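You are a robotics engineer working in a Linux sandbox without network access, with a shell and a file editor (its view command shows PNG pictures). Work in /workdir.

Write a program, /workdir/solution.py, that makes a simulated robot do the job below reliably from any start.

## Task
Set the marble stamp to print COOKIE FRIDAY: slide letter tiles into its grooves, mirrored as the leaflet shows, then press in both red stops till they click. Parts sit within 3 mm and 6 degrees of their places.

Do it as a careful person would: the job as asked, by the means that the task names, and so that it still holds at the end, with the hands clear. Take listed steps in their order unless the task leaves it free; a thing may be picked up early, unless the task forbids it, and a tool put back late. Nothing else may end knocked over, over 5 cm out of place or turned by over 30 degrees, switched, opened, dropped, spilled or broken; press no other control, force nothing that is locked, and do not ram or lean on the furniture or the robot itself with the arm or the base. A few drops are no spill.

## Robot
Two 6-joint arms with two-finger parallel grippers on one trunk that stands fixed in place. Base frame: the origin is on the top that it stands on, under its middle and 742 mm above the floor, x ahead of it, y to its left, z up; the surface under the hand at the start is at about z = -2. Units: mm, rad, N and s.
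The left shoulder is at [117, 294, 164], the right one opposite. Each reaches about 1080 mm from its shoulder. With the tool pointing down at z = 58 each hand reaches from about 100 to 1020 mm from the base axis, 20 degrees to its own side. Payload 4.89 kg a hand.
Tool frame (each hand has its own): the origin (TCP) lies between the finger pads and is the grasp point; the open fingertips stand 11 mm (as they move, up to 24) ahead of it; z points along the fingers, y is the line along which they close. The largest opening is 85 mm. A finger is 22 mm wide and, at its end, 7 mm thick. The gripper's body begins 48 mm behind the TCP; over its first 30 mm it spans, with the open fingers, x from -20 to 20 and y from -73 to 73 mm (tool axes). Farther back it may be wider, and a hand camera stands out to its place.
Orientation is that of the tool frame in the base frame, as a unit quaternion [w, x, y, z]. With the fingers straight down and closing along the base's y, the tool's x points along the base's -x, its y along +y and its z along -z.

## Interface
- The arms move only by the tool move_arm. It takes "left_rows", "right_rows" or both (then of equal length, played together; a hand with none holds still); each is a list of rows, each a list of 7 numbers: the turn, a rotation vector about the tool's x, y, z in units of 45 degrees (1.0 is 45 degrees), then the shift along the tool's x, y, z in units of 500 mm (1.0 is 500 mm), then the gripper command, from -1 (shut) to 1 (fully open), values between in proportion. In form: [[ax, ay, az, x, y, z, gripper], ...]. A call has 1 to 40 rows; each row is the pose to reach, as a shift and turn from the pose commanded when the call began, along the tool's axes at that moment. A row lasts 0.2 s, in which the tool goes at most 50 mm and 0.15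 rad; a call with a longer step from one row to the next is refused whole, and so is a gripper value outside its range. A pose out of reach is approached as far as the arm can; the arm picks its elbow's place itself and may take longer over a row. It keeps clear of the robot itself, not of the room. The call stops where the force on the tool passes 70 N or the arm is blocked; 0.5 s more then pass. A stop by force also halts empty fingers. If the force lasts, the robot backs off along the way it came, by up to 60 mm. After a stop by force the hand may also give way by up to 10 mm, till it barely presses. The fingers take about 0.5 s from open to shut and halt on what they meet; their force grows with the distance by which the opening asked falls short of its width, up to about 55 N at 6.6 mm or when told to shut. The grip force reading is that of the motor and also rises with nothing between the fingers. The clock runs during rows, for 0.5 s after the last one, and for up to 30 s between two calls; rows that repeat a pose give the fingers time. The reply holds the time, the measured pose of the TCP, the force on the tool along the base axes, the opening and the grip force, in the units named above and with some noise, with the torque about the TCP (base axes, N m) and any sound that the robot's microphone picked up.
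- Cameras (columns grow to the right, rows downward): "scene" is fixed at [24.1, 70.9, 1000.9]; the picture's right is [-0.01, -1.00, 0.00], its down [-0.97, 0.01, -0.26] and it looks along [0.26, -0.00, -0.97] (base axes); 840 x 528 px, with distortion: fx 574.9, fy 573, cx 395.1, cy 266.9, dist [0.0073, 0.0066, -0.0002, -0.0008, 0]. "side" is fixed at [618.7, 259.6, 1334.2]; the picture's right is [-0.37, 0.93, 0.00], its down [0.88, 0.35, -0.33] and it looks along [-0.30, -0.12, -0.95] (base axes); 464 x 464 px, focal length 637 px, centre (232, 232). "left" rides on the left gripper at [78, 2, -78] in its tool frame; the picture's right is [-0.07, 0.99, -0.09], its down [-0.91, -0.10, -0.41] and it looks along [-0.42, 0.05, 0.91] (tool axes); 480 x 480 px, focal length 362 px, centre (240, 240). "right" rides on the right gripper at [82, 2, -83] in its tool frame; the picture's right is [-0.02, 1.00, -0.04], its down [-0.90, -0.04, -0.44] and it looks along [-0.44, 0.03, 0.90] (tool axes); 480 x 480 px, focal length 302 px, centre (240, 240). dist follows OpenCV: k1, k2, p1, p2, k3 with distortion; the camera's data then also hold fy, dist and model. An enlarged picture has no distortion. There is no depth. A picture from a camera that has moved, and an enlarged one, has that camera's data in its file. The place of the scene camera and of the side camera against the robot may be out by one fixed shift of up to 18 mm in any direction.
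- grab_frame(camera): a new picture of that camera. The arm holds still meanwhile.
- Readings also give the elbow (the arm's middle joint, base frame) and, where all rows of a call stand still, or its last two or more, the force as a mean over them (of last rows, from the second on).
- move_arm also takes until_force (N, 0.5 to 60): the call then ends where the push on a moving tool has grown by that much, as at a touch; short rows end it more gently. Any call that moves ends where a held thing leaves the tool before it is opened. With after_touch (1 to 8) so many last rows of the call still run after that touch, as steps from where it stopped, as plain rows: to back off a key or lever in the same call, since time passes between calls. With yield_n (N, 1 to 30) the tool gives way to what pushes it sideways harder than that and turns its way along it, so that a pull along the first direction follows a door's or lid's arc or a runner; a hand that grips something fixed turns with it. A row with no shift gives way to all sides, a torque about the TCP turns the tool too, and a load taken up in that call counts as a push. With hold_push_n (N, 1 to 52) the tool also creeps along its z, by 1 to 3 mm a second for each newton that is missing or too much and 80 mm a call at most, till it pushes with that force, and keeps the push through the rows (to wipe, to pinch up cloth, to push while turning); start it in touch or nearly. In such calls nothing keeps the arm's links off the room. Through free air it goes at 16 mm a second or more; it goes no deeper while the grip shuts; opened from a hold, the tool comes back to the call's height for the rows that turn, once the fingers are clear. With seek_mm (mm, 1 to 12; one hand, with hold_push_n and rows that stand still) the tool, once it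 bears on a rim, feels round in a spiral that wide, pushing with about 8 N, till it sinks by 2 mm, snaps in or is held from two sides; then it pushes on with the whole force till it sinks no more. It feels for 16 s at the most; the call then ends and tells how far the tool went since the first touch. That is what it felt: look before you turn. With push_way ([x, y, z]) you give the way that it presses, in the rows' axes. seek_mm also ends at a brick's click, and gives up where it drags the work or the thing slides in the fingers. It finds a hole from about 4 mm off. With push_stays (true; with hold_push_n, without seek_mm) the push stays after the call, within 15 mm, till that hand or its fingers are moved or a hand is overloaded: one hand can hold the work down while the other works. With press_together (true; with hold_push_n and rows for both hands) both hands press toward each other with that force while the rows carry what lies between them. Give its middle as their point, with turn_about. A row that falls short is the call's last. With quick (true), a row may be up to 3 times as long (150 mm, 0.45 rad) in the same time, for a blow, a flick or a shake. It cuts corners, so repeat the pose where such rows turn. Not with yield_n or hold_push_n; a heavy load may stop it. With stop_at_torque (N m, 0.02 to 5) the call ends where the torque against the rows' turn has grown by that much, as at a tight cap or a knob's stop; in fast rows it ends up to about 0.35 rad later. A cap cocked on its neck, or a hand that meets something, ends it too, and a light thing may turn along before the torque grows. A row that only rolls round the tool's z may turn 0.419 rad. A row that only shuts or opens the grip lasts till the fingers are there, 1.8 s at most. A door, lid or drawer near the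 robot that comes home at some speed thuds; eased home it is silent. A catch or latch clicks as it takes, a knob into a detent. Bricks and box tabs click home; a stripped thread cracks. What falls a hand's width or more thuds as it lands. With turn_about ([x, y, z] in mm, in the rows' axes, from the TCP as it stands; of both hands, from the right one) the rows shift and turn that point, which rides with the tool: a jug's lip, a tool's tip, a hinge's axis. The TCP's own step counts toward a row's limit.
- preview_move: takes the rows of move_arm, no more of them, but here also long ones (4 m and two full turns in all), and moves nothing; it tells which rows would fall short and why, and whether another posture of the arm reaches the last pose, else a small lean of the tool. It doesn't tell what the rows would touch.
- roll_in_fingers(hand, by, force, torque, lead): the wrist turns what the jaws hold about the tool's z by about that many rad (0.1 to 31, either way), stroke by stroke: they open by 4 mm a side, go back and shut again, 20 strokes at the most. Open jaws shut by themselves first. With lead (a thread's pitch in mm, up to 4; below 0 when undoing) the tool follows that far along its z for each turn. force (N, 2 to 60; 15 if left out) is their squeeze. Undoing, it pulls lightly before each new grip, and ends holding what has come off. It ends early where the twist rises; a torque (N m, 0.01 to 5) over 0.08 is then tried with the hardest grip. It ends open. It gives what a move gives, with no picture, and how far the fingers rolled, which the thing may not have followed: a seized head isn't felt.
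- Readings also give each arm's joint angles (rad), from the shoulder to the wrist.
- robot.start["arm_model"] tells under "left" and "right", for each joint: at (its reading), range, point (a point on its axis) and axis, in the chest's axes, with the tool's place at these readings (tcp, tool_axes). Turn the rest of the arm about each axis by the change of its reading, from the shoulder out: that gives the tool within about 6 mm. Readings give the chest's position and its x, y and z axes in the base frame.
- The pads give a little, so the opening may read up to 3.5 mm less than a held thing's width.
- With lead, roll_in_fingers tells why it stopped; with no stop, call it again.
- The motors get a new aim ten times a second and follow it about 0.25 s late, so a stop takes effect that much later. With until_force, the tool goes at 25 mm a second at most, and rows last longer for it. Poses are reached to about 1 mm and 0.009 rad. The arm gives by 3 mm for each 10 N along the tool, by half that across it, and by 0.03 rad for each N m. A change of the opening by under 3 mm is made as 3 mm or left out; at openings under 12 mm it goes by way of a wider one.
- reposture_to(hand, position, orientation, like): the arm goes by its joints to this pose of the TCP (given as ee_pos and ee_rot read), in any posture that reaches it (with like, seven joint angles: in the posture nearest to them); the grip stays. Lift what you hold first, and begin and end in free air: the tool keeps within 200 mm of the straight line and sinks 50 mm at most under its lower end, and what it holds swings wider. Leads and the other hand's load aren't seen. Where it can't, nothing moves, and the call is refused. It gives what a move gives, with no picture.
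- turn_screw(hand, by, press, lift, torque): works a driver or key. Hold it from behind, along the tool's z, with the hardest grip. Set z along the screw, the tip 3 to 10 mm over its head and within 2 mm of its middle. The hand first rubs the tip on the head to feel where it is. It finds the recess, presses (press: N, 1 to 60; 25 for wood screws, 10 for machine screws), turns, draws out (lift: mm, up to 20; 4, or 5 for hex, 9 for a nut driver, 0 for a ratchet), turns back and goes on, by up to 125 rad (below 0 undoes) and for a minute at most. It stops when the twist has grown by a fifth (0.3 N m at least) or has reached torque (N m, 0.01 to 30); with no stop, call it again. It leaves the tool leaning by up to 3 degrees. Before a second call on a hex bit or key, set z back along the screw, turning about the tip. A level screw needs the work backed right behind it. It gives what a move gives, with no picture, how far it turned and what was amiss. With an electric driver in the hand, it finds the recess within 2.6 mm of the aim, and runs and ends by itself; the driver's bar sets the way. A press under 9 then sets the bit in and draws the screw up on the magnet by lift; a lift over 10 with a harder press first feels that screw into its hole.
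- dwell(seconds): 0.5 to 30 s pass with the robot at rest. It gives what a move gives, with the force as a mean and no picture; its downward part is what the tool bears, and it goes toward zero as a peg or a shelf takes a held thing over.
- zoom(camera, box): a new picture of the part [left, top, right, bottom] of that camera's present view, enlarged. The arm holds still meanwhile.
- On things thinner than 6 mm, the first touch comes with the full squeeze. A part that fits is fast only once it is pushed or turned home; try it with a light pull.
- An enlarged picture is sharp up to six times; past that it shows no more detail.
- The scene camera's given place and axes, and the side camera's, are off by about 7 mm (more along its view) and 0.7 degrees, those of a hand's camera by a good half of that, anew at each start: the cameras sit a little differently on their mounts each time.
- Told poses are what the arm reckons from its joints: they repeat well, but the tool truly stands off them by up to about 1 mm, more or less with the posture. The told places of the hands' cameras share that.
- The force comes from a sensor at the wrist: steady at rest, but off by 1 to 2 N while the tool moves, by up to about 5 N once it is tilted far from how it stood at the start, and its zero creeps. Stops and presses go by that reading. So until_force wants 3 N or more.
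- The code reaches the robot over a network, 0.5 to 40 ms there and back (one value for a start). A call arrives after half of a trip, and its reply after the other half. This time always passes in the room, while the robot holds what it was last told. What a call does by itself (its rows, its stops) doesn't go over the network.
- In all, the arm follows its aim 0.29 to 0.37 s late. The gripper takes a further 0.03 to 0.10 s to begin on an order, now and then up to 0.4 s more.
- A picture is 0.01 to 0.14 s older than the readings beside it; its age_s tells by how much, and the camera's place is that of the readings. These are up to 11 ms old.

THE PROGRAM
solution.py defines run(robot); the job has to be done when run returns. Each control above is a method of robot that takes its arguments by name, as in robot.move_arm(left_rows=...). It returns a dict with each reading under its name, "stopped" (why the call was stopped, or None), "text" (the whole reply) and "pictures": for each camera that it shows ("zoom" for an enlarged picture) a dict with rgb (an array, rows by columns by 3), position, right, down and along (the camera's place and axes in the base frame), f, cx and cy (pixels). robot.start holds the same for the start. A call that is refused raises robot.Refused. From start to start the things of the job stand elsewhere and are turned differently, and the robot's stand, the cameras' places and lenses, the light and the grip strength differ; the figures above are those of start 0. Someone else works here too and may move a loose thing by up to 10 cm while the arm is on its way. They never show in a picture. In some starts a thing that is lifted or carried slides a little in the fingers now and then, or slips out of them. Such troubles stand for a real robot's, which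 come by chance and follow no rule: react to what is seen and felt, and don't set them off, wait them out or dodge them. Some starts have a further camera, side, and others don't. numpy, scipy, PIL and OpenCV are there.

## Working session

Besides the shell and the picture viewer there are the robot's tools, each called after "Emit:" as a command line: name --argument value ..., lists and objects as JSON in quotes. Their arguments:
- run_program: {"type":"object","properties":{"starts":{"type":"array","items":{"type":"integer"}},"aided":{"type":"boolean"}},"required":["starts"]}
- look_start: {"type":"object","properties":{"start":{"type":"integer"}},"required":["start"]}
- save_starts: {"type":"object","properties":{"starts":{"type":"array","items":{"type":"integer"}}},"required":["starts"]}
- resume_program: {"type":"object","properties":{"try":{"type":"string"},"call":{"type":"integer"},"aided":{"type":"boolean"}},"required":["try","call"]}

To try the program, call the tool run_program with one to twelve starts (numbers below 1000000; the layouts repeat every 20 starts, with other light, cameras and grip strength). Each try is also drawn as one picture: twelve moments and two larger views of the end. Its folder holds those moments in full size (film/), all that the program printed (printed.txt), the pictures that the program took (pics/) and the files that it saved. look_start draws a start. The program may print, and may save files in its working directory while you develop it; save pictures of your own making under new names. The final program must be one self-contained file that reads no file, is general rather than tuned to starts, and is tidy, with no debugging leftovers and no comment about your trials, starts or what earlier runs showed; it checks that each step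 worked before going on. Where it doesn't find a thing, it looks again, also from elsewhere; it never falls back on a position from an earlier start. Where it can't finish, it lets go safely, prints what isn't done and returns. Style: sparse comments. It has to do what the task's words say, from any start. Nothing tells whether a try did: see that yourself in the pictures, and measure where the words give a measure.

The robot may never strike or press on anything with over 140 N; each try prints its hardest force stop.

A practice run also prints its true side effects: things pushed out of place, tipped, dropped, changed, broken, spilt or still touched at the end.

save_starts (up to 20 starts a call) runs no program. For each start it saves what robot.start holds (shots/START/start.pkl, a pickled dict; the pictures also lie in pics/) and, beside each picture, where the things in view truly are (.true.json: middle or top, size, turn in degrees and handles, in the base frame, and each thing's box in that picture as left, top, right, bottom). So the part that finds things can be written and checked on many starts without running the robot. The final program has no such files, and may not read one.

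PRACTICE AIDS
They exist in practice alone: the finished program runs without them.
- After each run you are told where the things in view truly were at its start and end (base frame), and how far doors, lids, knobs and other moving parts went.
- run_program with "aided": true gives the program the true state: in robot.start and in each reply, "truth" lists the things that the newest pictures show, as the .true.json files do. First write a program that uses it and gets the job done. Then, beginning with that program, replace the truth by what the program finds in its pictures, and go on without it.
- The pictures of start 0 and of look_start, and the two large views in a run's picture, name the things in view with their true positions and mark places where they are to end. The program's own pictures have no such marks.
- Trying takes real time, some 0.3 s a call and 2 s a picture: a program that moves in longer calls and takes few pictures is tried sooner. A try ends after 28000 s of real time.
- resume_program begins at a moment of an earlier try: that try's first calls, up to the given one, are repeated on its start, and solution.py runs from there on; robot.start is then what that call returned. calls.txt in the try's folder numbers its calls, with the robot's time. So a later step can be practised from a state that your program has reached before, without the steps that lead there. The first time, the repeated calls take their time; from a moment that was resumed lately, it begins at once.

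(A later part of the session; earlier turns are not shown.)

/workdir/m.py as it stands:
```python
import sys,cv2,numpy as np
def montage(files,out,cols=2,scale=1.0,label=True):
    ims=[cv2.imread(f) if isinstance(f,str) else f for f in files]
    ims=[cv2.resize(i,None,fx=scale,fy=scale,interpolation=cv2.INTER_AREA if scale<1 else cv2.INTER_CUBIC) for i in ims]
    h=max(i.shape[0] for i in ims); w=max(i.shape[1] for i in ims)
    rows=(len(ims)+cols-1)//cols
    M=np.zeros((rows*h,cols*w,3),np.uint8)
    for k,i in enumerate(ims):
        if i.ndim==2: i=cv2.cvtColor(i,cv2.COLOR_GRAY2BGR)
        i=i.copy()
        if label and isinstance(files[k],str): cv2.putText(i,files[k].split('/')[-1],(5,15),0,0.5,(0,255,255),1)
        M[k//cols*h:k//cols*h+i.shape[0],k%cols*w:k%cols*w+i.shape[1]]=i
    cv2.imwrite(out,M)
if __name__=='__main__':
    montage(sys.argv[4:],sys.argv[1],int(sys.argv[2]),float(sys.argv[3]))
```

```bash
cd /workdir && cat dev/rect.py && cat dev/fitdim.py && cat solution.py | head -150
```

```text
import pickle,cv2,numpy as np,sys
sys.path.insert(0,'.')
from m import montage
def proj(p,X):
    d=np.asarray(X)-p['position']; z=d@p['along']
    return np.stack([p['cx']+p['f']*(d@p['right'])/z,p['cy']+p['f']*(d@p['down'])/z],-1)
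def rect(p,c,yaw,half,res):
    n=int(2*half*res); a=(np.arange(n)+.5)/res-half
    u,v=np.meshgrid(a,-a); cs,sn=np.cos(yaw),np.sin(yaw)
    X=np.stack([c[0]+cs*u-sn*v,c[1]+sn*u+cs*v,u*0+c[2]],-1)
    q=(proj(p,X)-.5).astype(np.float32)
    return cv2.remap(p['rgb'],q[...,0],q[...,1],cv2.INTER_LINEAR)[:,:,::-1]
if __name__=='__main__':
    L=pickle.load(open('runs/004_start0/log.pkl','rb'))
    ims=[]
    for e in L:
        if e['tag'].startswith('over'):
            n=e['tag'][5:]
            t=[t for t in e['truth'] if t['name']==n]
            if not t: print('none',n,[(t['name'],t['centre']) for t in e['truth'] if ' t ' in t['name']]); ims.append(e['pic']['rgb'][:,:,::-1][::1,::1][60:420,60:420]); continue
            t=min(t,key=lambda t:np.linalg.norm(np.array(t['centre'][:2])-e['pic']['position'][:2]))
            print(n,t['centre'],t['yaw'])
            ims.append(rect(e['pic'],[*t['centre'][:2],31],np.radians(t['yaw']),18,10))
    ims+= [cv2.resize(e['pic']['rgb'][::-1,::-1,::-1],(360,360)) for e in L if e['tag']=='lamp']
    montage(ims,'v/a.png',5)
import sys,pickle,numpy as np,cv2
sys.path.insert(0,'.')
from m import montage
from scipy.optimize import least_squares
from scipy.spatial.transform import Rotation as Rot
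def rz(a): return Rot.from_rotvec([0,0,a]).as_matrix()
def cam(p,fix):
    R=np.column_stack([p['right'],p['down'],p['along']])
    return p['position']+R@fix[:3],R@Rot.from_rotvec(fix[3:6]).as_matrix(),p['f']*(1+fix[6]),np.array([p['cx'],p['cy']])-.5
def proj(c,X):
    q=(X-c[0])@c[1]; return c[3]+c[2]*q[...,:2]/q[...,2:]
def search(img,u,n,r):
    s=np.arange(-r-1,r+2,1.0); t=np.stack([-n[:,1],n[:,0]],1)
    prof=0
    for k in (-2,-1,0,1,2):
        q=(u[:,None]+s[None,:,None]*n[:,None]+k*t[:,None]).astype(np.float32)
        prof=prof+cv2.remap(img,q[...,0],q[...,1],cv2.INTER_LINEAR)/5
    g=np.linalg.norm(prof[:,2:]-prof[:,:-2],axis=2); s=s[1:-1]
    k=(g*np.exp(-.5*(s/r)**2))[:,1:-1].argmax(1)+1; i=np.arange(len(u))
    a,b,c=g[i,k-1],g[i,k],g[i,k+1]
    off=np.clip(.5*(a-c)/np.minimum(a-2*b+c,-1e-6),-1,1)
    ok=(u>r+4).all(1)&(u<476-r).all(1)
    return u+(s[k]+off)[:,None]*n,b*ok
def hidden(P,eye,lo,hi):
    d=eye-P; d=np.where(abs(d)<1e-9,1e-9,d); a=(np.array(lo)+.05-P)/d; b=(np.array(hi)-.05-P)/d
    t0=np.minimum(a,b).max(1); t1=np.maximum(a,b).min(1); return (t1>np.maximum(t0,0))
def bundle(views,edges,dims,free,pose,radii,fix=None,usef=False,thr=8):
    names=[k for k in dims if k in free]
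    x=np.r_[np.zeros(7) if fix is None else fix,pose,[dims[k] for k in names]]; x0=x.copy()
    def un(x): return x[:7],x[7:10],rz(x[10]),{**dims,**dict(zip(names,x[11:]))}
    for r in radii:
        fix,t,R,D=un(x); obs=[]
        for v in views:
            c=cam(v,fix); eye=(c[0]-t)@R
            A,B,vis=edges(D,eye)
            idx=[];lam=[]
            for i in range(len(A)):
                m=int(np.clip(np.linalg.norm(proj(c,A[i]@R.T+t)-proj(c,B[i]@R.T+t))/5,2,60)); idx+=[i]*m; lam+=list((np.arange(m)+1)/(m+1))
            idx=np.array(idx);lam=np.array(lam)[:,None]
            P=A[idx]*(1-lam)+B[idx]*lam; k=vis(P); idx,lam,P=idx[k],lam[k],P[k]
            u=proj(c,P@R.T+t); d=proj(c,(P+.001*(B-A)[idx])@R.T+t)-u; d/=np.linalg.norm(d,axis=1)[:,None]; n=np.stack([-d[:,1],d[:,0]],1)
            pxmm=c[2]/np.linalg.norm(eye)
            img=cv2.GaussianBlur(v['rgb'].astype(np.float32),(0,0),.8)
            if r>2.5:
                gx=cv2.Sobel(cv2.GaussianBlur(img,(0,0),2),-1,1,0);gy=cv2.Sobel(cv2.GaussianBlur(img,(0,0),2),-1,0,1)
                m=int(r*pxmm); S=np.zeros((2*m+1,2*m+1)); G=[np.pad(np.sqrt(np.linalg.norm(gx*np.cos(a)+gy*np.sin(a),axis=2)),m) for a in np.arange(8)*np.pi/8]
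                for (a,b),nn in zip(u.round().astype(int),n):
                    if 0<=a<480 and 0<=b<480: S+=G[int(round(np.arctan2(nn[1],nn[0])/np.pi*8))%8][b:b+2*m+1,a:a+2*m+1]
                u=u+np.array(np.unravel_index(S.argmax(),S.shape))[::-1]-m
            f,w=search(img,u,n,max(3,int(min(r,1.5)*pxmm))); k=w>thr
            obs.append((v,eye,idx[k],lam[k],f[k],n[k],pxmm))
        def res(x,split=False):
            fix,t,R,D=un(x); o=[]
            for v,eye,idx,lam,f,n,pxmm in obs:
                A,B,_=edges(D,eye); P=A[idx]*(1-lam)+B[idx]*lam
                o.append(((proj(cam(v,fix),P@R.T+t)-f)*n).sum(1)/pxmm)
            if split: return o
            return np.concatenate(o+[fix[:3]/4*.3,fix[3:6]/.007*.3,[fix[6]*(1 if usef else 1e4)]])
        for it in range(6):
            e=res(x); J=np.stack([(res(x+1e-5*d)-e)/1e-5 for d in np.eye(len(x))],1)
            w=1/(1+(e/max(r/4,.08))**2); w[-7:]=1
            x=x-np.linalg.solve((J.T*w)@J+1e-6*np.eye(len(x)),(J.T*w)@e)
    fix,t,R,D=un(x)
    print('fix',fix.round(4),'pose',t.round(2),np.degrees(x[10]).round(2),{k:round(float(D[k]),2) for k in names},[float(np.median(abs(o)).round(3)) for o in res(x,True)])
    ims=[]
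    for v,eye,idx,lam,f,n,pxmm in obs:
        A,B,_=edges(D,eye); P=A[idx]*(1-lam)+B[idx]*lam; im=v['rgb'][:,:,::-1].copy()
        for q in proj(cam(v,fix),P@R.T+t): cv2.circle(im,tuple(np.round(q).astype(int)),1,(0,0,255),-1)
        ims.append(im)
    return x,D,ims
def prism(poly,z0,z1,eye,mode):
    A=[];B=[];poly=np.array(poly,float);m=len(poly)
    d=np.roll(poly,-1,0)-poly; front=((eye[:2]-poly)*np.stack([d[:,1],-d[:,0]],1)).sum(1)>0
    for i in range(m):
        zs={'sil':[z0 if front[i] else z1],'back':[] if front[i] else [z1],'top':[z1]}[mode]
        for z in zs: A.append([*poly[i],z]);B.append([*poly[(i+1)%m],z])
        if mode=='back' and front[i]!=front[i-1]: A.append([*poly[i],z0]);B.append([*poly[i],z1])
    return A,B
def box(x,y): return [(x,-y),(x,y),(-x,y),(-x,-y)]
TD=dict(bx=8.2,by=8.7,zb=18,fx=8.3,fy=11.5,ft=2,zt=20,lx=6.05,ly=7.5,sx=2.5,sy=2.2,mx=3.6)
def tile_edges(D,eye):
    g=type('o',(),D); A=[];B=[]
    E=[(g.lx,-g.ly),(g.lx,g.ly),(-g.lx,g.ly),(-g.lx,g.ly-g.sy),(g.lx-g.sx,g.ly-g.sy),(g.lx-g.sx,g.sy/2),(-g.mx,g.sy/2),(-g.mx,-g.sy/2),(g.lx-g.sx,-g.sy/2),(g.lx-g.sx,g.sy-g.ly),(-g.lx,g.sy-g.ly),(-g.lx,-g.ly)]
    for a,b in (prism(E,g.zb,g.zt,eye,'sil'),prism(box(g.bx,g.by),g.ft+5,g.zb,eye,'back'),prism(box(g.fx,g.fy),0,g.ft,eye,'sil')): A+=a;B+=b
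    return np.array(A),np.array(B),lambda P:~hidden(P,eye,(-g.bx,-g.by,g.ft),(g.bx,g.by,g.zb))
SD=dict(L=76.2,W=43.8,gy=20.4,gw=9.3,mw=12,x0=-69.3,x1=47.5,x2=52.5,hx=38.5,hr=3,d=5.7)
def stamp_edges(D,eye):
    g=type('o',(),D); A=[];B=[]
    def add(a,b,z=0,back=True):
        d=np.subtract(b,a)
        if back and (eye[:2]-a)@[d[1],-d[0]]>0: return
        A.append([*a,z]);B.append([*b,z])
    add((-g.L+5,-g.W),(g.L-5,-g.W));add((g.L-5,g.W),(-g.L+5,g.W));add((-g.L,g.W-5),(-g.L,-g.W+5));add((g.L,-7),(g.L,7))
    for y in (-g.gy,g.gy):
        p=[(g.L,y-g.mw),(g.x2,y-g.mw),(g.x1,y-g.gw),(g.x0,y-g.gw),(g.x0,y+g.gw),(g.x1,y+g.gw),(g.x2,y+g.mw),(g.L,y+g.mw)]
        for i in range(7): add(p[i],p[i+1],back=i not in (1,5))
        add((g.L,y-g.mw+2),(g.L,y+g.mw-2),-g.d,False)
        if eye[0]>-40: add((g.x0,y-g.gw+2),(g.x0,y+g.gw-2),-g.d,False)
        h=[(g.hx+g.hr/np.cos(np.pi/8)*np.cos(a),y+g.hr/np.cos(np.pi/8)*np.sin(a)) for a in np.arange(9)*np.pi/4]
        for i in range(8): add(h[i],h[i+1],-g.d,False)
    return np.array(A),np.array(B),lambda P:np.ones(len(P),bool)
if __name__=='__main__':
    L=pickle.load(open('runs/004_start0/log.pkl','rb'))
    V=[e['pic'] for e in L if e['tag'] in ('ring e','over letter e tile')]
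    x,D,ims=bundle(V,tile_edges,TD,[],[330,310,11,np.radians(-54)],[6,4,3,1,.7])
    x,D,ims=bundle(V,tile_edges,TD,TD,x[7:11],[1,.6,.4,.4],x[:7])
    x2,D,_=bundle(V,tile_edges,D,TD,x[7:11],[.6,.4,.4],x[:7],True)
    L=pickle.load(open('runs/003_start0/log.pkl','rb'))
    V=[e['pic'] for e in L if e['tag']=='stamp' and e['box'] is not None]
    y,D,im2=bundle(V,stamp_edges,SD,[],[341,56,34,np.radians(-95)],[5,3,2,1.5],x[:7],thr=4)
    y,D,im2=bundle(V,stamp_edges,SD,SD,y[7:11],[2,1.5,1,.7,.5],y[:7],thr=4)
    y2,D,_=bundle(V,stamp_edges,D,SD,y[7:11],[.7,.5],y[:7],True,thr=4)
    montage(ims[:4]+im2[:8],'v/a.png',4,0.8)
import numpy as np, cv2, pickle
from scipy.spatial.transform import Rotation as Rot

DOWN = np.diag([-1.0, 1.0, -1.0])
def rz(a): return Rot.from_rotvec([0, 0, a]).as_matrix()
def down(yaw, pitch=0.0): return rz(yaw) @ DOWN @ Rot.from_rotvec([0, pitch, 0]).as_matrix()
LOG=[]
class Hand:
    def __init__(s, robot, name, st):
        s.robot, s.name, s.st = robot, name, st
        s.g = 1.0
        s.cp, s.cR = s.p, s.R
    @property
    def p(s): return np.array(s.st[s.name + '_ee_pos'], float)
    @property
    def R(s):
        w, x, y, z = s.st[s.name + '_ee_rot']; return Rot.from_quat([x, y, z, w]).as_matrix()
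    def rows(s, p, R, step=45, turn=0.14):
        d = s.cR.T @ (np.array(p) - s.cp); r = Rot.from_matrix(s.cR.T @ R).as_rotvec()
        n = int(max(1, np.ceil(np.linalg.norm(d) / step), np.ceil(np.linalg.norm(r) / turn)))
        return [[*(r * k / n / (np.pi / 4)), *(d * k / n / 500), s.g] for k in range(1, n + 1)]
    def go(s, p=None, R=None, w=None, step=45, hold=0, say=True, **kw):
        p = s.cp if p is None else np.array(p, float); R = s.cR if R is None else R
        if w is not None: s.g = float(np.clip(w / 42.5 - 1, -1, 1))
        rows = s.rows(p, R, step); rows += [rows[-1]] * hold
        r = s.robot.move_arm(**{s.name + '_rows': [[float(x) for x in q] for q in rows]}, **kw)
        s.st.update(r)
        if r['stopped']: s.cp, s.cR = s.p, R
        else: s.cp, s.cR = p, R
        if say: print(s.name, 't', r['clock'], 'to', p.round(1), 'err', (s.p - p).round(2), Rot.from_matrix(s.R @ R.T).as_rotvec().round(4), 'F', r[s.name + '_contact_force'], 'w', r[s.name + '_width'], r[s.name + '_finger_force'], r['stopped'], {k: v for k, v in r.items() if k not in s.robot.start and 'allow' not in k})
        return r
    def pic(s, box=None, tag=''):
        r = s.robot.grab_frame(camera=s.name) if box is None else s.robot.zoom(camera=s.name, box=[int(b) for b in box])
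        p = r['pictures'][s.name if box is None else 'zoom']
        LOG.append(dict(pic=p, hand=s.name, p=s.p, R=s.R, w=s.st[s.name+'_width'], tag=tag, truth=r.get('truth'), box=box, q=s.st[s.name+'_joint angles']))
        return p
    def mount(s):
        c = s.robot.start['pictures'][s.name]; st = s.robot.start
        w, x, y, z = st[s.name + '_ee_rot']; R = Rot.from_quat([x, y, z, w]).as_matrix()
        return R.T @ (c['position'] - st[s.name + '_ee_pos']), R.T @ np.array([c['right'], c['down'], c['along']]).T, c['f']
    def at(s, X, half, tag=''):
        t, C, f = s.mount()
        q = (s.R @ C).T @ (np.array(X) - s.p - s.R @ t)
        u = 240 + f * q[:2] / q[2]; h = min(240,max(40, f * half / q[2]))
        u = np.clip(u, h, 480 - h)
        return s.pic([u[0] - h, u[1] - h, u[0] + h, u[1] + h], tag)
def save(): pickle.dump(LOG, open('log.pkl', 'wb'))
def run(robot):
    st = dict(robot.start)
    L, R = Hand(robot, 'left', st), Hand(robot, 'right', st)
    R.go([558, -52, 330], say=False); L.go([444, 286, 470], w=30, say=False)
    R.go([340, -50, 300], w=0, say=False); p0 = np.array([340, 56, 70.]); R.go(p0, down(-1.66), say=False)
    def hop(p, h):
        rows = [[0, 0, 0, *map(float, R.cR.T @ (q - R.cp) / 500), R.g] for q in (p + [0, 0, h], p + [0, 0, h], p)]
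        st.update(robot.move_arm(right_rows=rows)); R.cp = p
    for h in (2.5, 5):
      for ax in (0, 1, 2):
        o = []
        for d in list(np.arange(0, 2.1, .2)) + list(np.arange(1.6, -.1, -.4)):
            hop(p0 + np.eye(3)[ax] * d, h); o.append(R.p - R.cp)
        print(h, ax); [print(' '.join('%4.1f' % v for v in r)) for r in np.array(o).T]
```

View /workdir/start0/pics/000_scene.png

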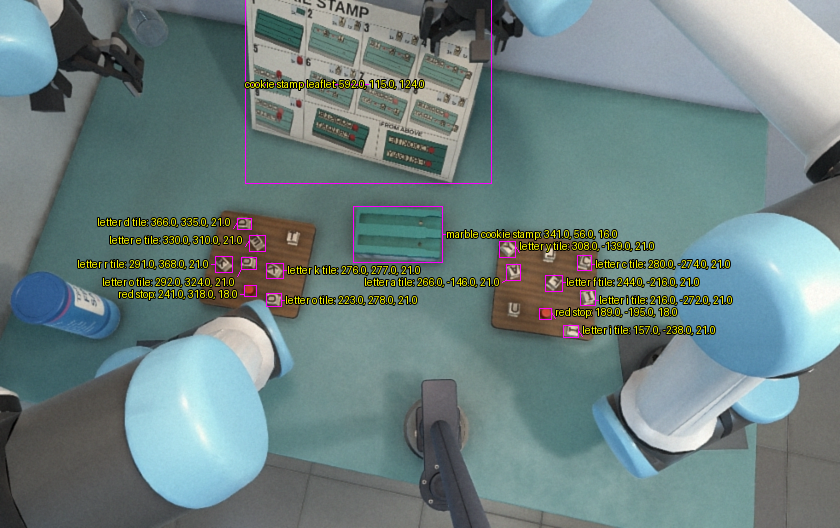

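```bash
cd /workdir && cat dev/letters.py && OMP_NUM_THREADS=1 python3 -c "
import pickle,numpy as np,cv2
from m import montage
for r in ('003_start0','004_start0','006_start0'):
    L=pickle.load(open('runs/%s/log.pkl'%r,'rb'))
    print(r)
    for i,e in enumerate(L): print(i,e['tag'],e['hand'],e['p'].round(0),e['box'] is not None and np.round(e['box']),round(e['pic']['f']),e['w'])
    ims=[]
    for i,e in enumerate(L):
        im=cv2.resize(e['pic']['rgb'][:,:,::-1],(240,240),interpolation=cv2.INTER_AREA); cv2.putText(im,'%d %s'%(i,e['tag'][:16]),(3,12),0,.4,(0,255,255)); ims.append(im)
    montage(ims,'v/%s.png'%r[:3],6)
"
```

```text
import sys; sys.path.insert(0,'dev')
from fitdim import *
import fitdim
from rect import rect
L=pickle.load(open('runs/004_start0/log.pkl','rb')); L6=pickle.load(open('runs/006_start0/log.pkl','rb'))
TD.update(ft=2.4,zb=16.6,bx=8.27,by=8.84,fx=8.35,fy=11.5,lx=6.09,ly=7.53)
V=[e['pic'] for e in L if e['tag'] in ('ring e','over letter e tile')]+[L6[0]['pic']]
x,D,ims=bundle(V,tile_edges,TD,[],[329.6,310,11,np.radians(-54)],[3,1,.7],np.array([2.68,1.57,-5.7,-.0015,-.0009,.0026,0]))
x,D,ims=bundle(V,tile_edges,TD,TD,x[7:11],[.6,.4,.4,.3],x[:7])
print({k:round(v/.9556,2) for k,v in D.items()})
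for e in L:
    if e['tag'].startswith('over l'):
        n=e['tag'][5:]
        t=min([t for t in e['truth'] if t['name']==n],key=lambda t:np.linalg.norm(np.array(t['centre'][:2])-e['pic']['position'][:2]))
        yaw=np.radians(t['yaw'])
        for it in range(2):
            im=rect(e['pic'],[*t['centre'][:2],31],yaw,16,30); g=cv2.GaussianBlur(im.min(2),(0,0),2)
            th=cv2.threshold(g[300:660,300:660],0,255,cv2.THRESH_OTSU)[0]*.78
            m=(g>th).astype(np.uint8); c=max(cv2.findContours(m,0,1)[0],key=cv2.contourArea); r=cv2.minAreaRect(c)
            yaw-=np.radians((r[2]+45)%90-45)
        hull=np.zeros_like(m); cv2.fillPoly(hull,[cv2.convexHull(c)],1); hull=cv2.erode(hull,np.ones((35,35)))
        cs,h=cv2.findContours(cv2.morphologyEx(hull*(1-m),cv2.MORPH_OPEN,np.ones((3,3))),cv2.RETR_CCOMP,1)
        k=D['bx']*2/.9556/min(r[1])*134/137.4
        cs=[c for c in cs if cv2.contourArea(c)>2000]
        P=np.vstack(cs)[:,0]; mid=(P.min(0)+P.max(0))/2
        print(n[7].upper(),((mid-r[0])*k).round(2),[((cv2.approxPolyDP(c,9,True)[:,0]-mid)*[k,-k]).round(1).tolist() for c in cs].__repr__().replace(' ',''))
003_start0
0 stamp right [341.  56. 144.] False 302 85.3
1 stamp right [341.  56. 144.] [ 99.  94. 360. 354.] 556 85.3
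2 stamp right [341.  56. 144.] [ 98.  93. 359. 354.] 558 85.3
3 stamp right [336.  -3.  84.] False 302 85.3
4 stamp right [336.  -3.  84.] [142. 181. 317. 357.] 829 85.3
5 stamp right [336.  -3.  84.] [148. 228. 234. 314.] 1687 85.3
6 stamp right [331. -63.  59.] False 302 85.3
7 stamp right [331. -63.  59.] [155. 274. 235. 354.] 1814 85.3
8 stamp right [341.  56. 144.] [ 99.  94. 360. 354.] 558 85.3
9 stamp right [336.  -4.  84.] False 302 85.3
10 stamp right [336.  -4.  84.] [142. 182. 317. 357.] 829 85.3
11 stamp right [336.  -4.  84.] [226. 225. 311. 310.] 1687 85.3
12 fing right [336.  -4.  84.] False 302 29.6
13 fing right [336.  -4.  84.] False 302 0.0
14 tile right [ 300. -130.   90.] False 302 60.0
15 tile right [ 300. -130.   90.] [204. 225. 284. 305.] 1814 60.0
16 tile right [ 300. -130.   90.] [133. 238. 213. 318.] 1814 60.0
004_start0
0 over letter e tile right [402. 348.  85.] [187.  53. 267. 133.] 1814 30.4
1 over letter k tile right [348. 316.  85.] [186.  52. 266. 132.] 1814 30.4
2 over letter o tile right [364. 363.  85.] [186.  53. 266. 133.] 1814 30.4
3 over letter d tile right [438. 373.  85.] [187.  53. 267. 133.] 1814 30.4
4 over letter r tile right [363. 407.  85.] [186.  52. 266. 132.] 1814 30.4
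5 over red stop right [314. 356.  85.] [188.  52. 268. 132.] 1814 30.4
6 over letter t tile right [413. 288.  85.] [186.  52. 266. 132.] 1814 30.4
7 ring e right [330. 310.  81.] [191. 222. 271. 302.] 1814 85.3
8 ring e right [330. 309.  81.] [192. 221. 272. 301.] 1814 85.3
9 ring e right [330. 309.  81.] [190. 220. 270. 300.] 1814 85.3
10 ring e right [330. 310.  81.] [190. 221. 270. 301.] 1814 85.3
11 ring e right [330. 309.  81.] [189. 221. 269. 301.] 1814 85.3
12 ring e right [330. 309.  81.] [189. 220. 269. 300.] 1814 85.3
13 over letter c tile left [ 283. -351.   84.] [159.  31. 255. 127.] 1811 29.9
14 over letter y tile left [ 312. -217.   84.] [157.  27. 254. 124.] 1792 29.9
15 over letter a tile left [ 269. -224.   85.] [158.  28. 254. 125.] 1792 29.9
16 over letter i tile left [ 219. -349.   84.] [159.  30. 255. 126.] 1792 29.9
17 over letter f tile left [ 248. -294.   84.] [157.  28. 254. 125.] 1792 29.9
18 over letter l tile left [ 299. -289.   84.] [156.  29. 253. 126.] 1792 29.9
19 over letter u tile left [ 201. -219.   84.] [156.  31. 252. 127.] 1792 29.9
20 ring a left [ 266. -145.   80.] [172. 228. 264. 320.] 1869 85.3
21 ring a left [ 266. -146.   80.] [173. 227. 266. 320.] 1869 85.3
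22 ring a left [ 266. -146.   80.] [175. 226. 267. 318.] 1869 85.3
23 ring a left [ 266. -145.   80.] [175. 229. 267. 321.] 1890 85.3
24 ring a left [ 266. -145.   80.] [176. 229. 269. 321.] 1869 85.3
25 ring a left [ 266. -145.   81.] [177. 227. 269. 319.] 1869 85.3
26 lamp left [449. 151. 450.] False 362 85.3
27 lamp left [450.  50. 449.] False 362 85.3
28 lamp left [450. 150. 549.] False 362 85.3
006_start0
0 hover e right [332. 306.  68.] [191. 226. 272. 306.] 1814 28.4
1 grip e right [332. 307.  44.] [183. 249. 277. 343.] 1544 17.7
2 held e right [332. 307.  84.] [185. 258. 278. 351.] 1560 17.7
3 side e left [330.  90. 214.] [180. 217. 260. 297.] 2173 85.3
4 hand left [330.  90. 214.] False 362 85.3
5 front e left [330.  90. 214.] [180. 217. 260. 297.] 2173 85.3
6 hand left [330.  90. 214.] False 362 85.3
7 mouth right [355. -14.  69.] [112. 169. 300. 357.] 772 17.7
8 in right [354. -14.  61.] [170. 212. 288. 330.] 1230 17.7
9 after right [340.  57. 144.] [100.  94. 360. 354.] 558 28.4
10 hover s right [240. 318.  68.] [190. 233. 270. 313.] 1814 28.4
11 held s right [240. 318.  89.] [185. 258. 278. 351.] 1560 15.7
12 side s left [330.  90. 215.] [180. 216. 260. 296.] 2173 85.3
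13 hand left [330.  90. 215.] False 362 85.3
14 front s left [330.  90. 215.] [180. 217. 260. 297.] 2173 85.3
15 hand left [330.  90. 215.] False 362 85.3
16 hole right [317.  19.  68.] [119. 198. 300. 378.] 806 15.7
17 pressed right [316.  19.  60.] [173. 243. 286. 356.] 1284 15.7
18 after s right [317.  18.  96.] [184. 213. 275. 304.] 1595 28.4
```

View /workdir/v/006.png

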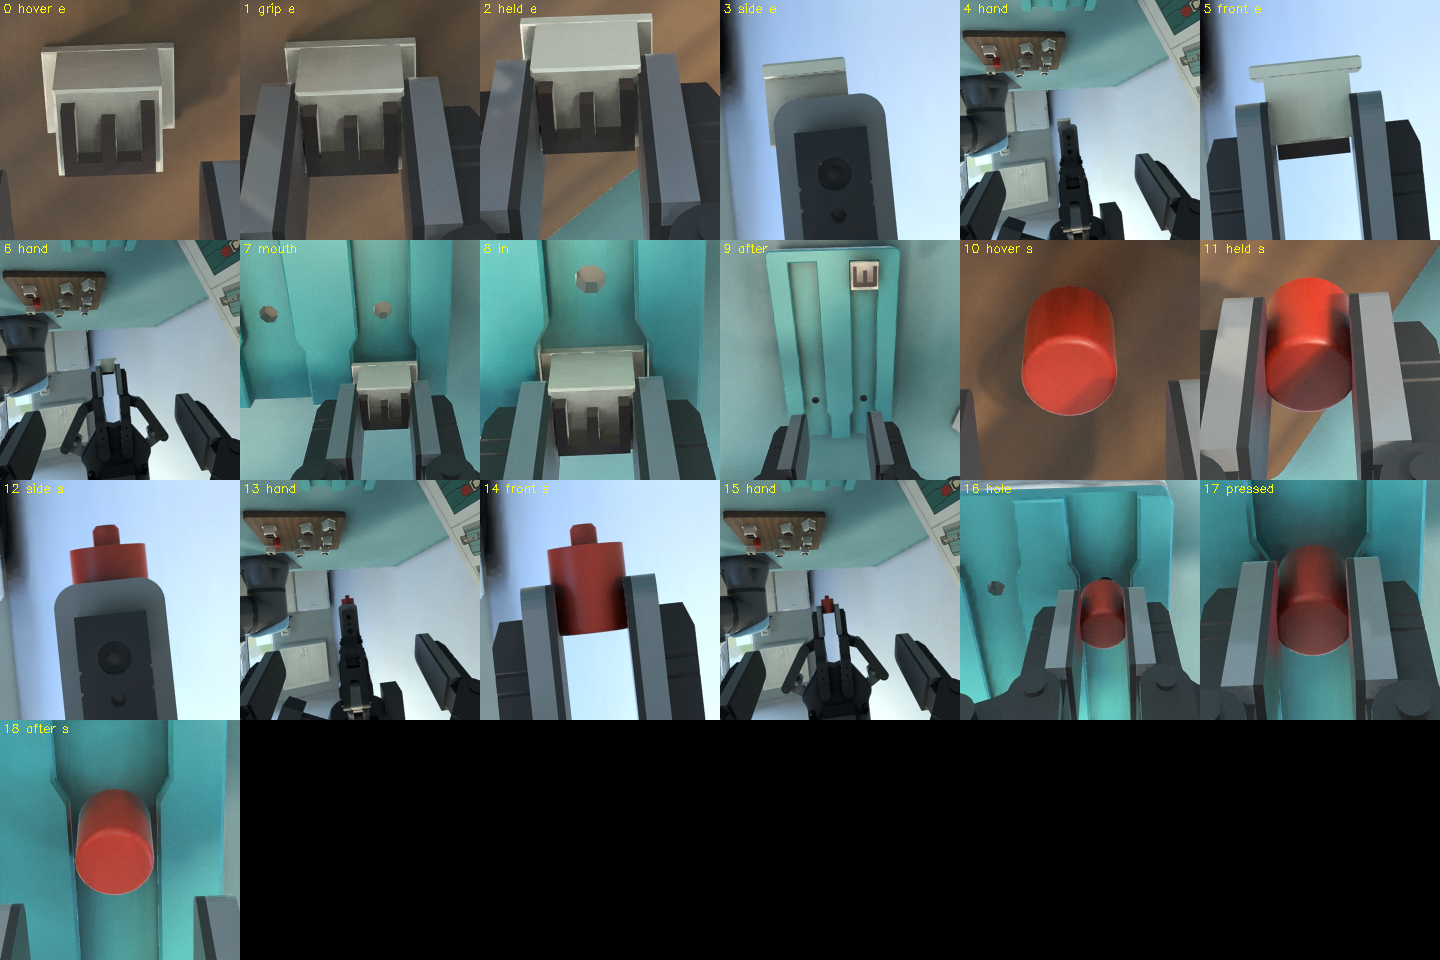

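View /workdir/v/003.png

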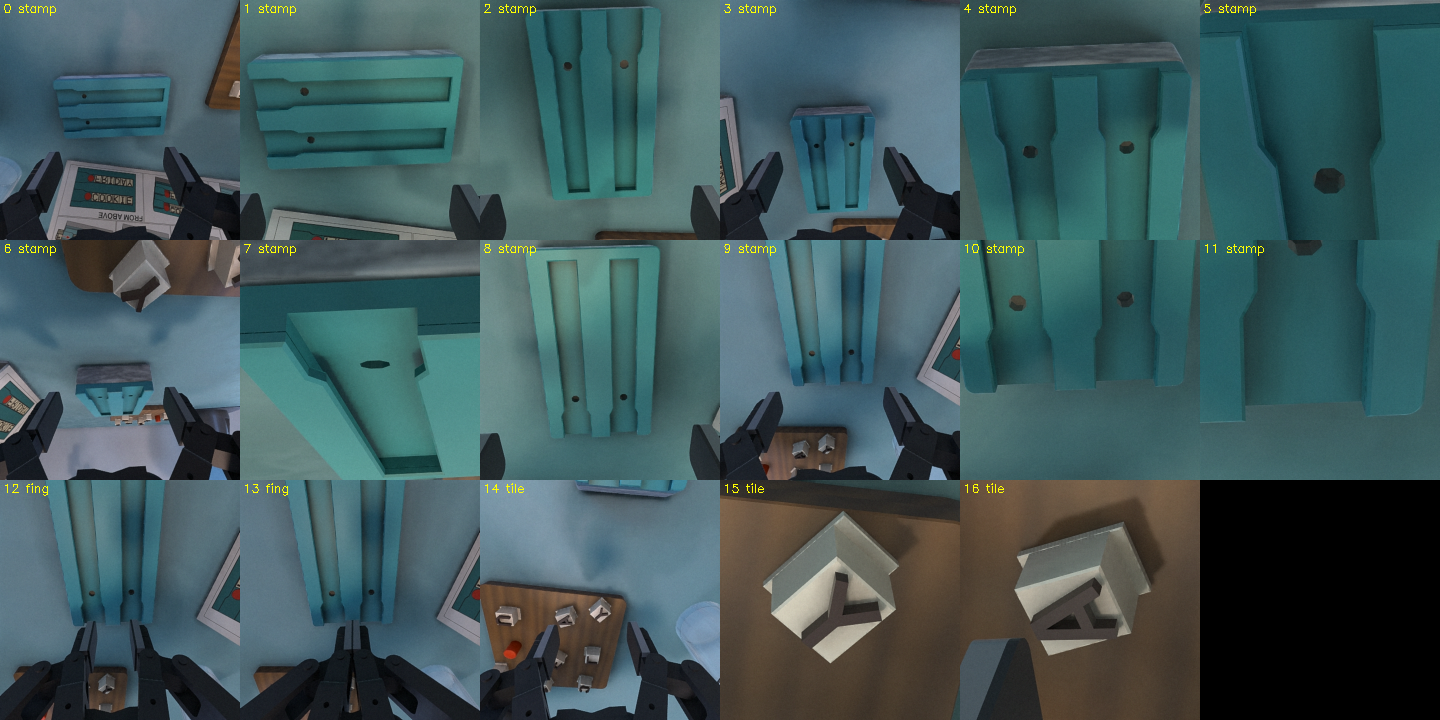

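```bash
cd /workdir && cat > dev/truths.py <<'E'
import json,glob,numpy as np
def load(n):
    T=[]
    for f in glob.glob('shots/%d/pics/*.true.json'%n):
        d=json.load(open(f)); d=d if isinstance(d,list) else d.get('things',d)
        for t in d:
            if not any(t['name']==u['name'] and t.get('centre')==u.get('centre') for u in T): T.append(t)
    return T
E
OMP_NUM_THREADS=1 python3 -c "
import sys,pickle;sys.path.insert(0,'dev')
from truths import *
T=load(0); print(T[0]); 
st=pickle.load(open('shots/0/start.pkl','rb')); print(st.keys()); print(st['arm_model']['right'])
import os
for n in sorted(map(int,os.listdir('shots'))):
    T=load(n); s=[t for t in T if t['name']=='marble cookie stamp']
    P=np.array([t['centre'] for t in T if 'tile' in t['name'] or 'stop' in t['name']])
    if not s: print(n,'nostamp'); continue
    c=np.array(s[0]['centre']); o=[]
    for t in T:
        if any(k in t['name'] for k in ('tile','stop','stamp')) or 'centre' not in t: continue
        b=np.array(t['centre'][:2]); seg=P[:,None,:2]+(c[:2]-P[:,None,:2])*np.linspace(0,1,30)[None,:,None]
        o.append((t['name'][:6],int(np.linalg.norm(seg-b,axis=2).min()-max(t['size'][:2])/2),int(t['size'][2])))
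    print(n,c[:2],s[0]['yaw'],[((P[k].min(0)+P[k].max(0))/2)[:2].round().tolist() for k in (P[:,1]>c[1],P[:,1]<c[1]) if k.any()],o)
"
```

```text
{'name': 'letter e tile', 'centre': [330.0, 310.0, 21.0], 'size': [17.0, 23.0, 20.0], 'yaw': -54.0, 'tilt': 0, 'foot_top_z': [11.0, 31.0], 'box': [298, 318, 309, 331]}
dict_keys(['stopped', 'text', 'clock', 'left_ee_pos', 'left_ee_rot', 'left_contact_force', 'left_moment', 'left_width', 'left_finger_force', 'left_joint angles', 'left_elbow', 'right_ee_pos', 'right_ee_rot', 'right_contact_force', 'right_moment', 'right_width', 'right_finger_force', 'right_joint angles', 'right_elbow', 'chest position', 'chest axes', 'pictures', 'arm_model'])
{'at': [0.41644, 0.28693, 0.0, 1.4844, 1.77203, 1.5694, 0.41556], 'range': [[-2.96706, 2.96706], [-1.65806, 1.95477], [0.0, 0.0], [0.03491, 2.86234], [-1.15192, 4.76475], [-2.96706, 2.96706], [-3.05433, 3.05433]], 'point': [[60.0, -420.0, 0.0], [4.2, -293.8, 0.0], [4.2, -293.8, 0.0], [167.2, -364.9, 407.7], [518.5, -209.5, 329.6], [467.1, -93.4, 329.6], [558.6, -52.8, 229.6]], 'axis': [[0.0, 0.0, 1.0], [-0.4045, 0.9145, 0.0], [0.0, 0.0, 0.0], [-0.4045, 0.9145, 0.0], [0.4045, -0.9145, 0.0], [-0.9145, -0.4045, -0.0007], [0.0001, 0.0016, -1.0]], 'slides': [False, False, False, False, False, False, False], 'tcp': [558.6, -52.6, 87.6], 'tool_axes': [[-1.0, -0.0008, -0.0001], [-0.0008, 1.0, 0.0016], [0.0001, 0.0016, -1.0]]}
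0 [341.  56.] -95.0 [[294.0, 322.0], [232.0, -206.0]] []
1 [353. -60.] -101.0 [[314.0, 240.0], [321.0, -266.0]] []
2 nostamp
3 nostamp
4 nostamp
5 nostamp
6 nostamp
7 nostamp
8 nostamp
9 nostamp
10 nostamp
11 nostamp
12 nostamp
13 [316. 161.] -82.0 [[248.0, 384.0], [334.0, -116.0]] []
14 nostamp
16 nostamp
17 nostamp
18 nostamp
19 nostamp
20 [341.  56.] -95.0 [[294.0, 322.0], [232.0, -206.0]] []
23 nostamp
31 nostamp
33 [316. 161.] -82.0 [[248.0, 384.0], [334.0, -116.0]] []
35 nostamp
53 [316. 161.] -82.0 [[248.0, 384.0], [334.0, -116.0]] []
```

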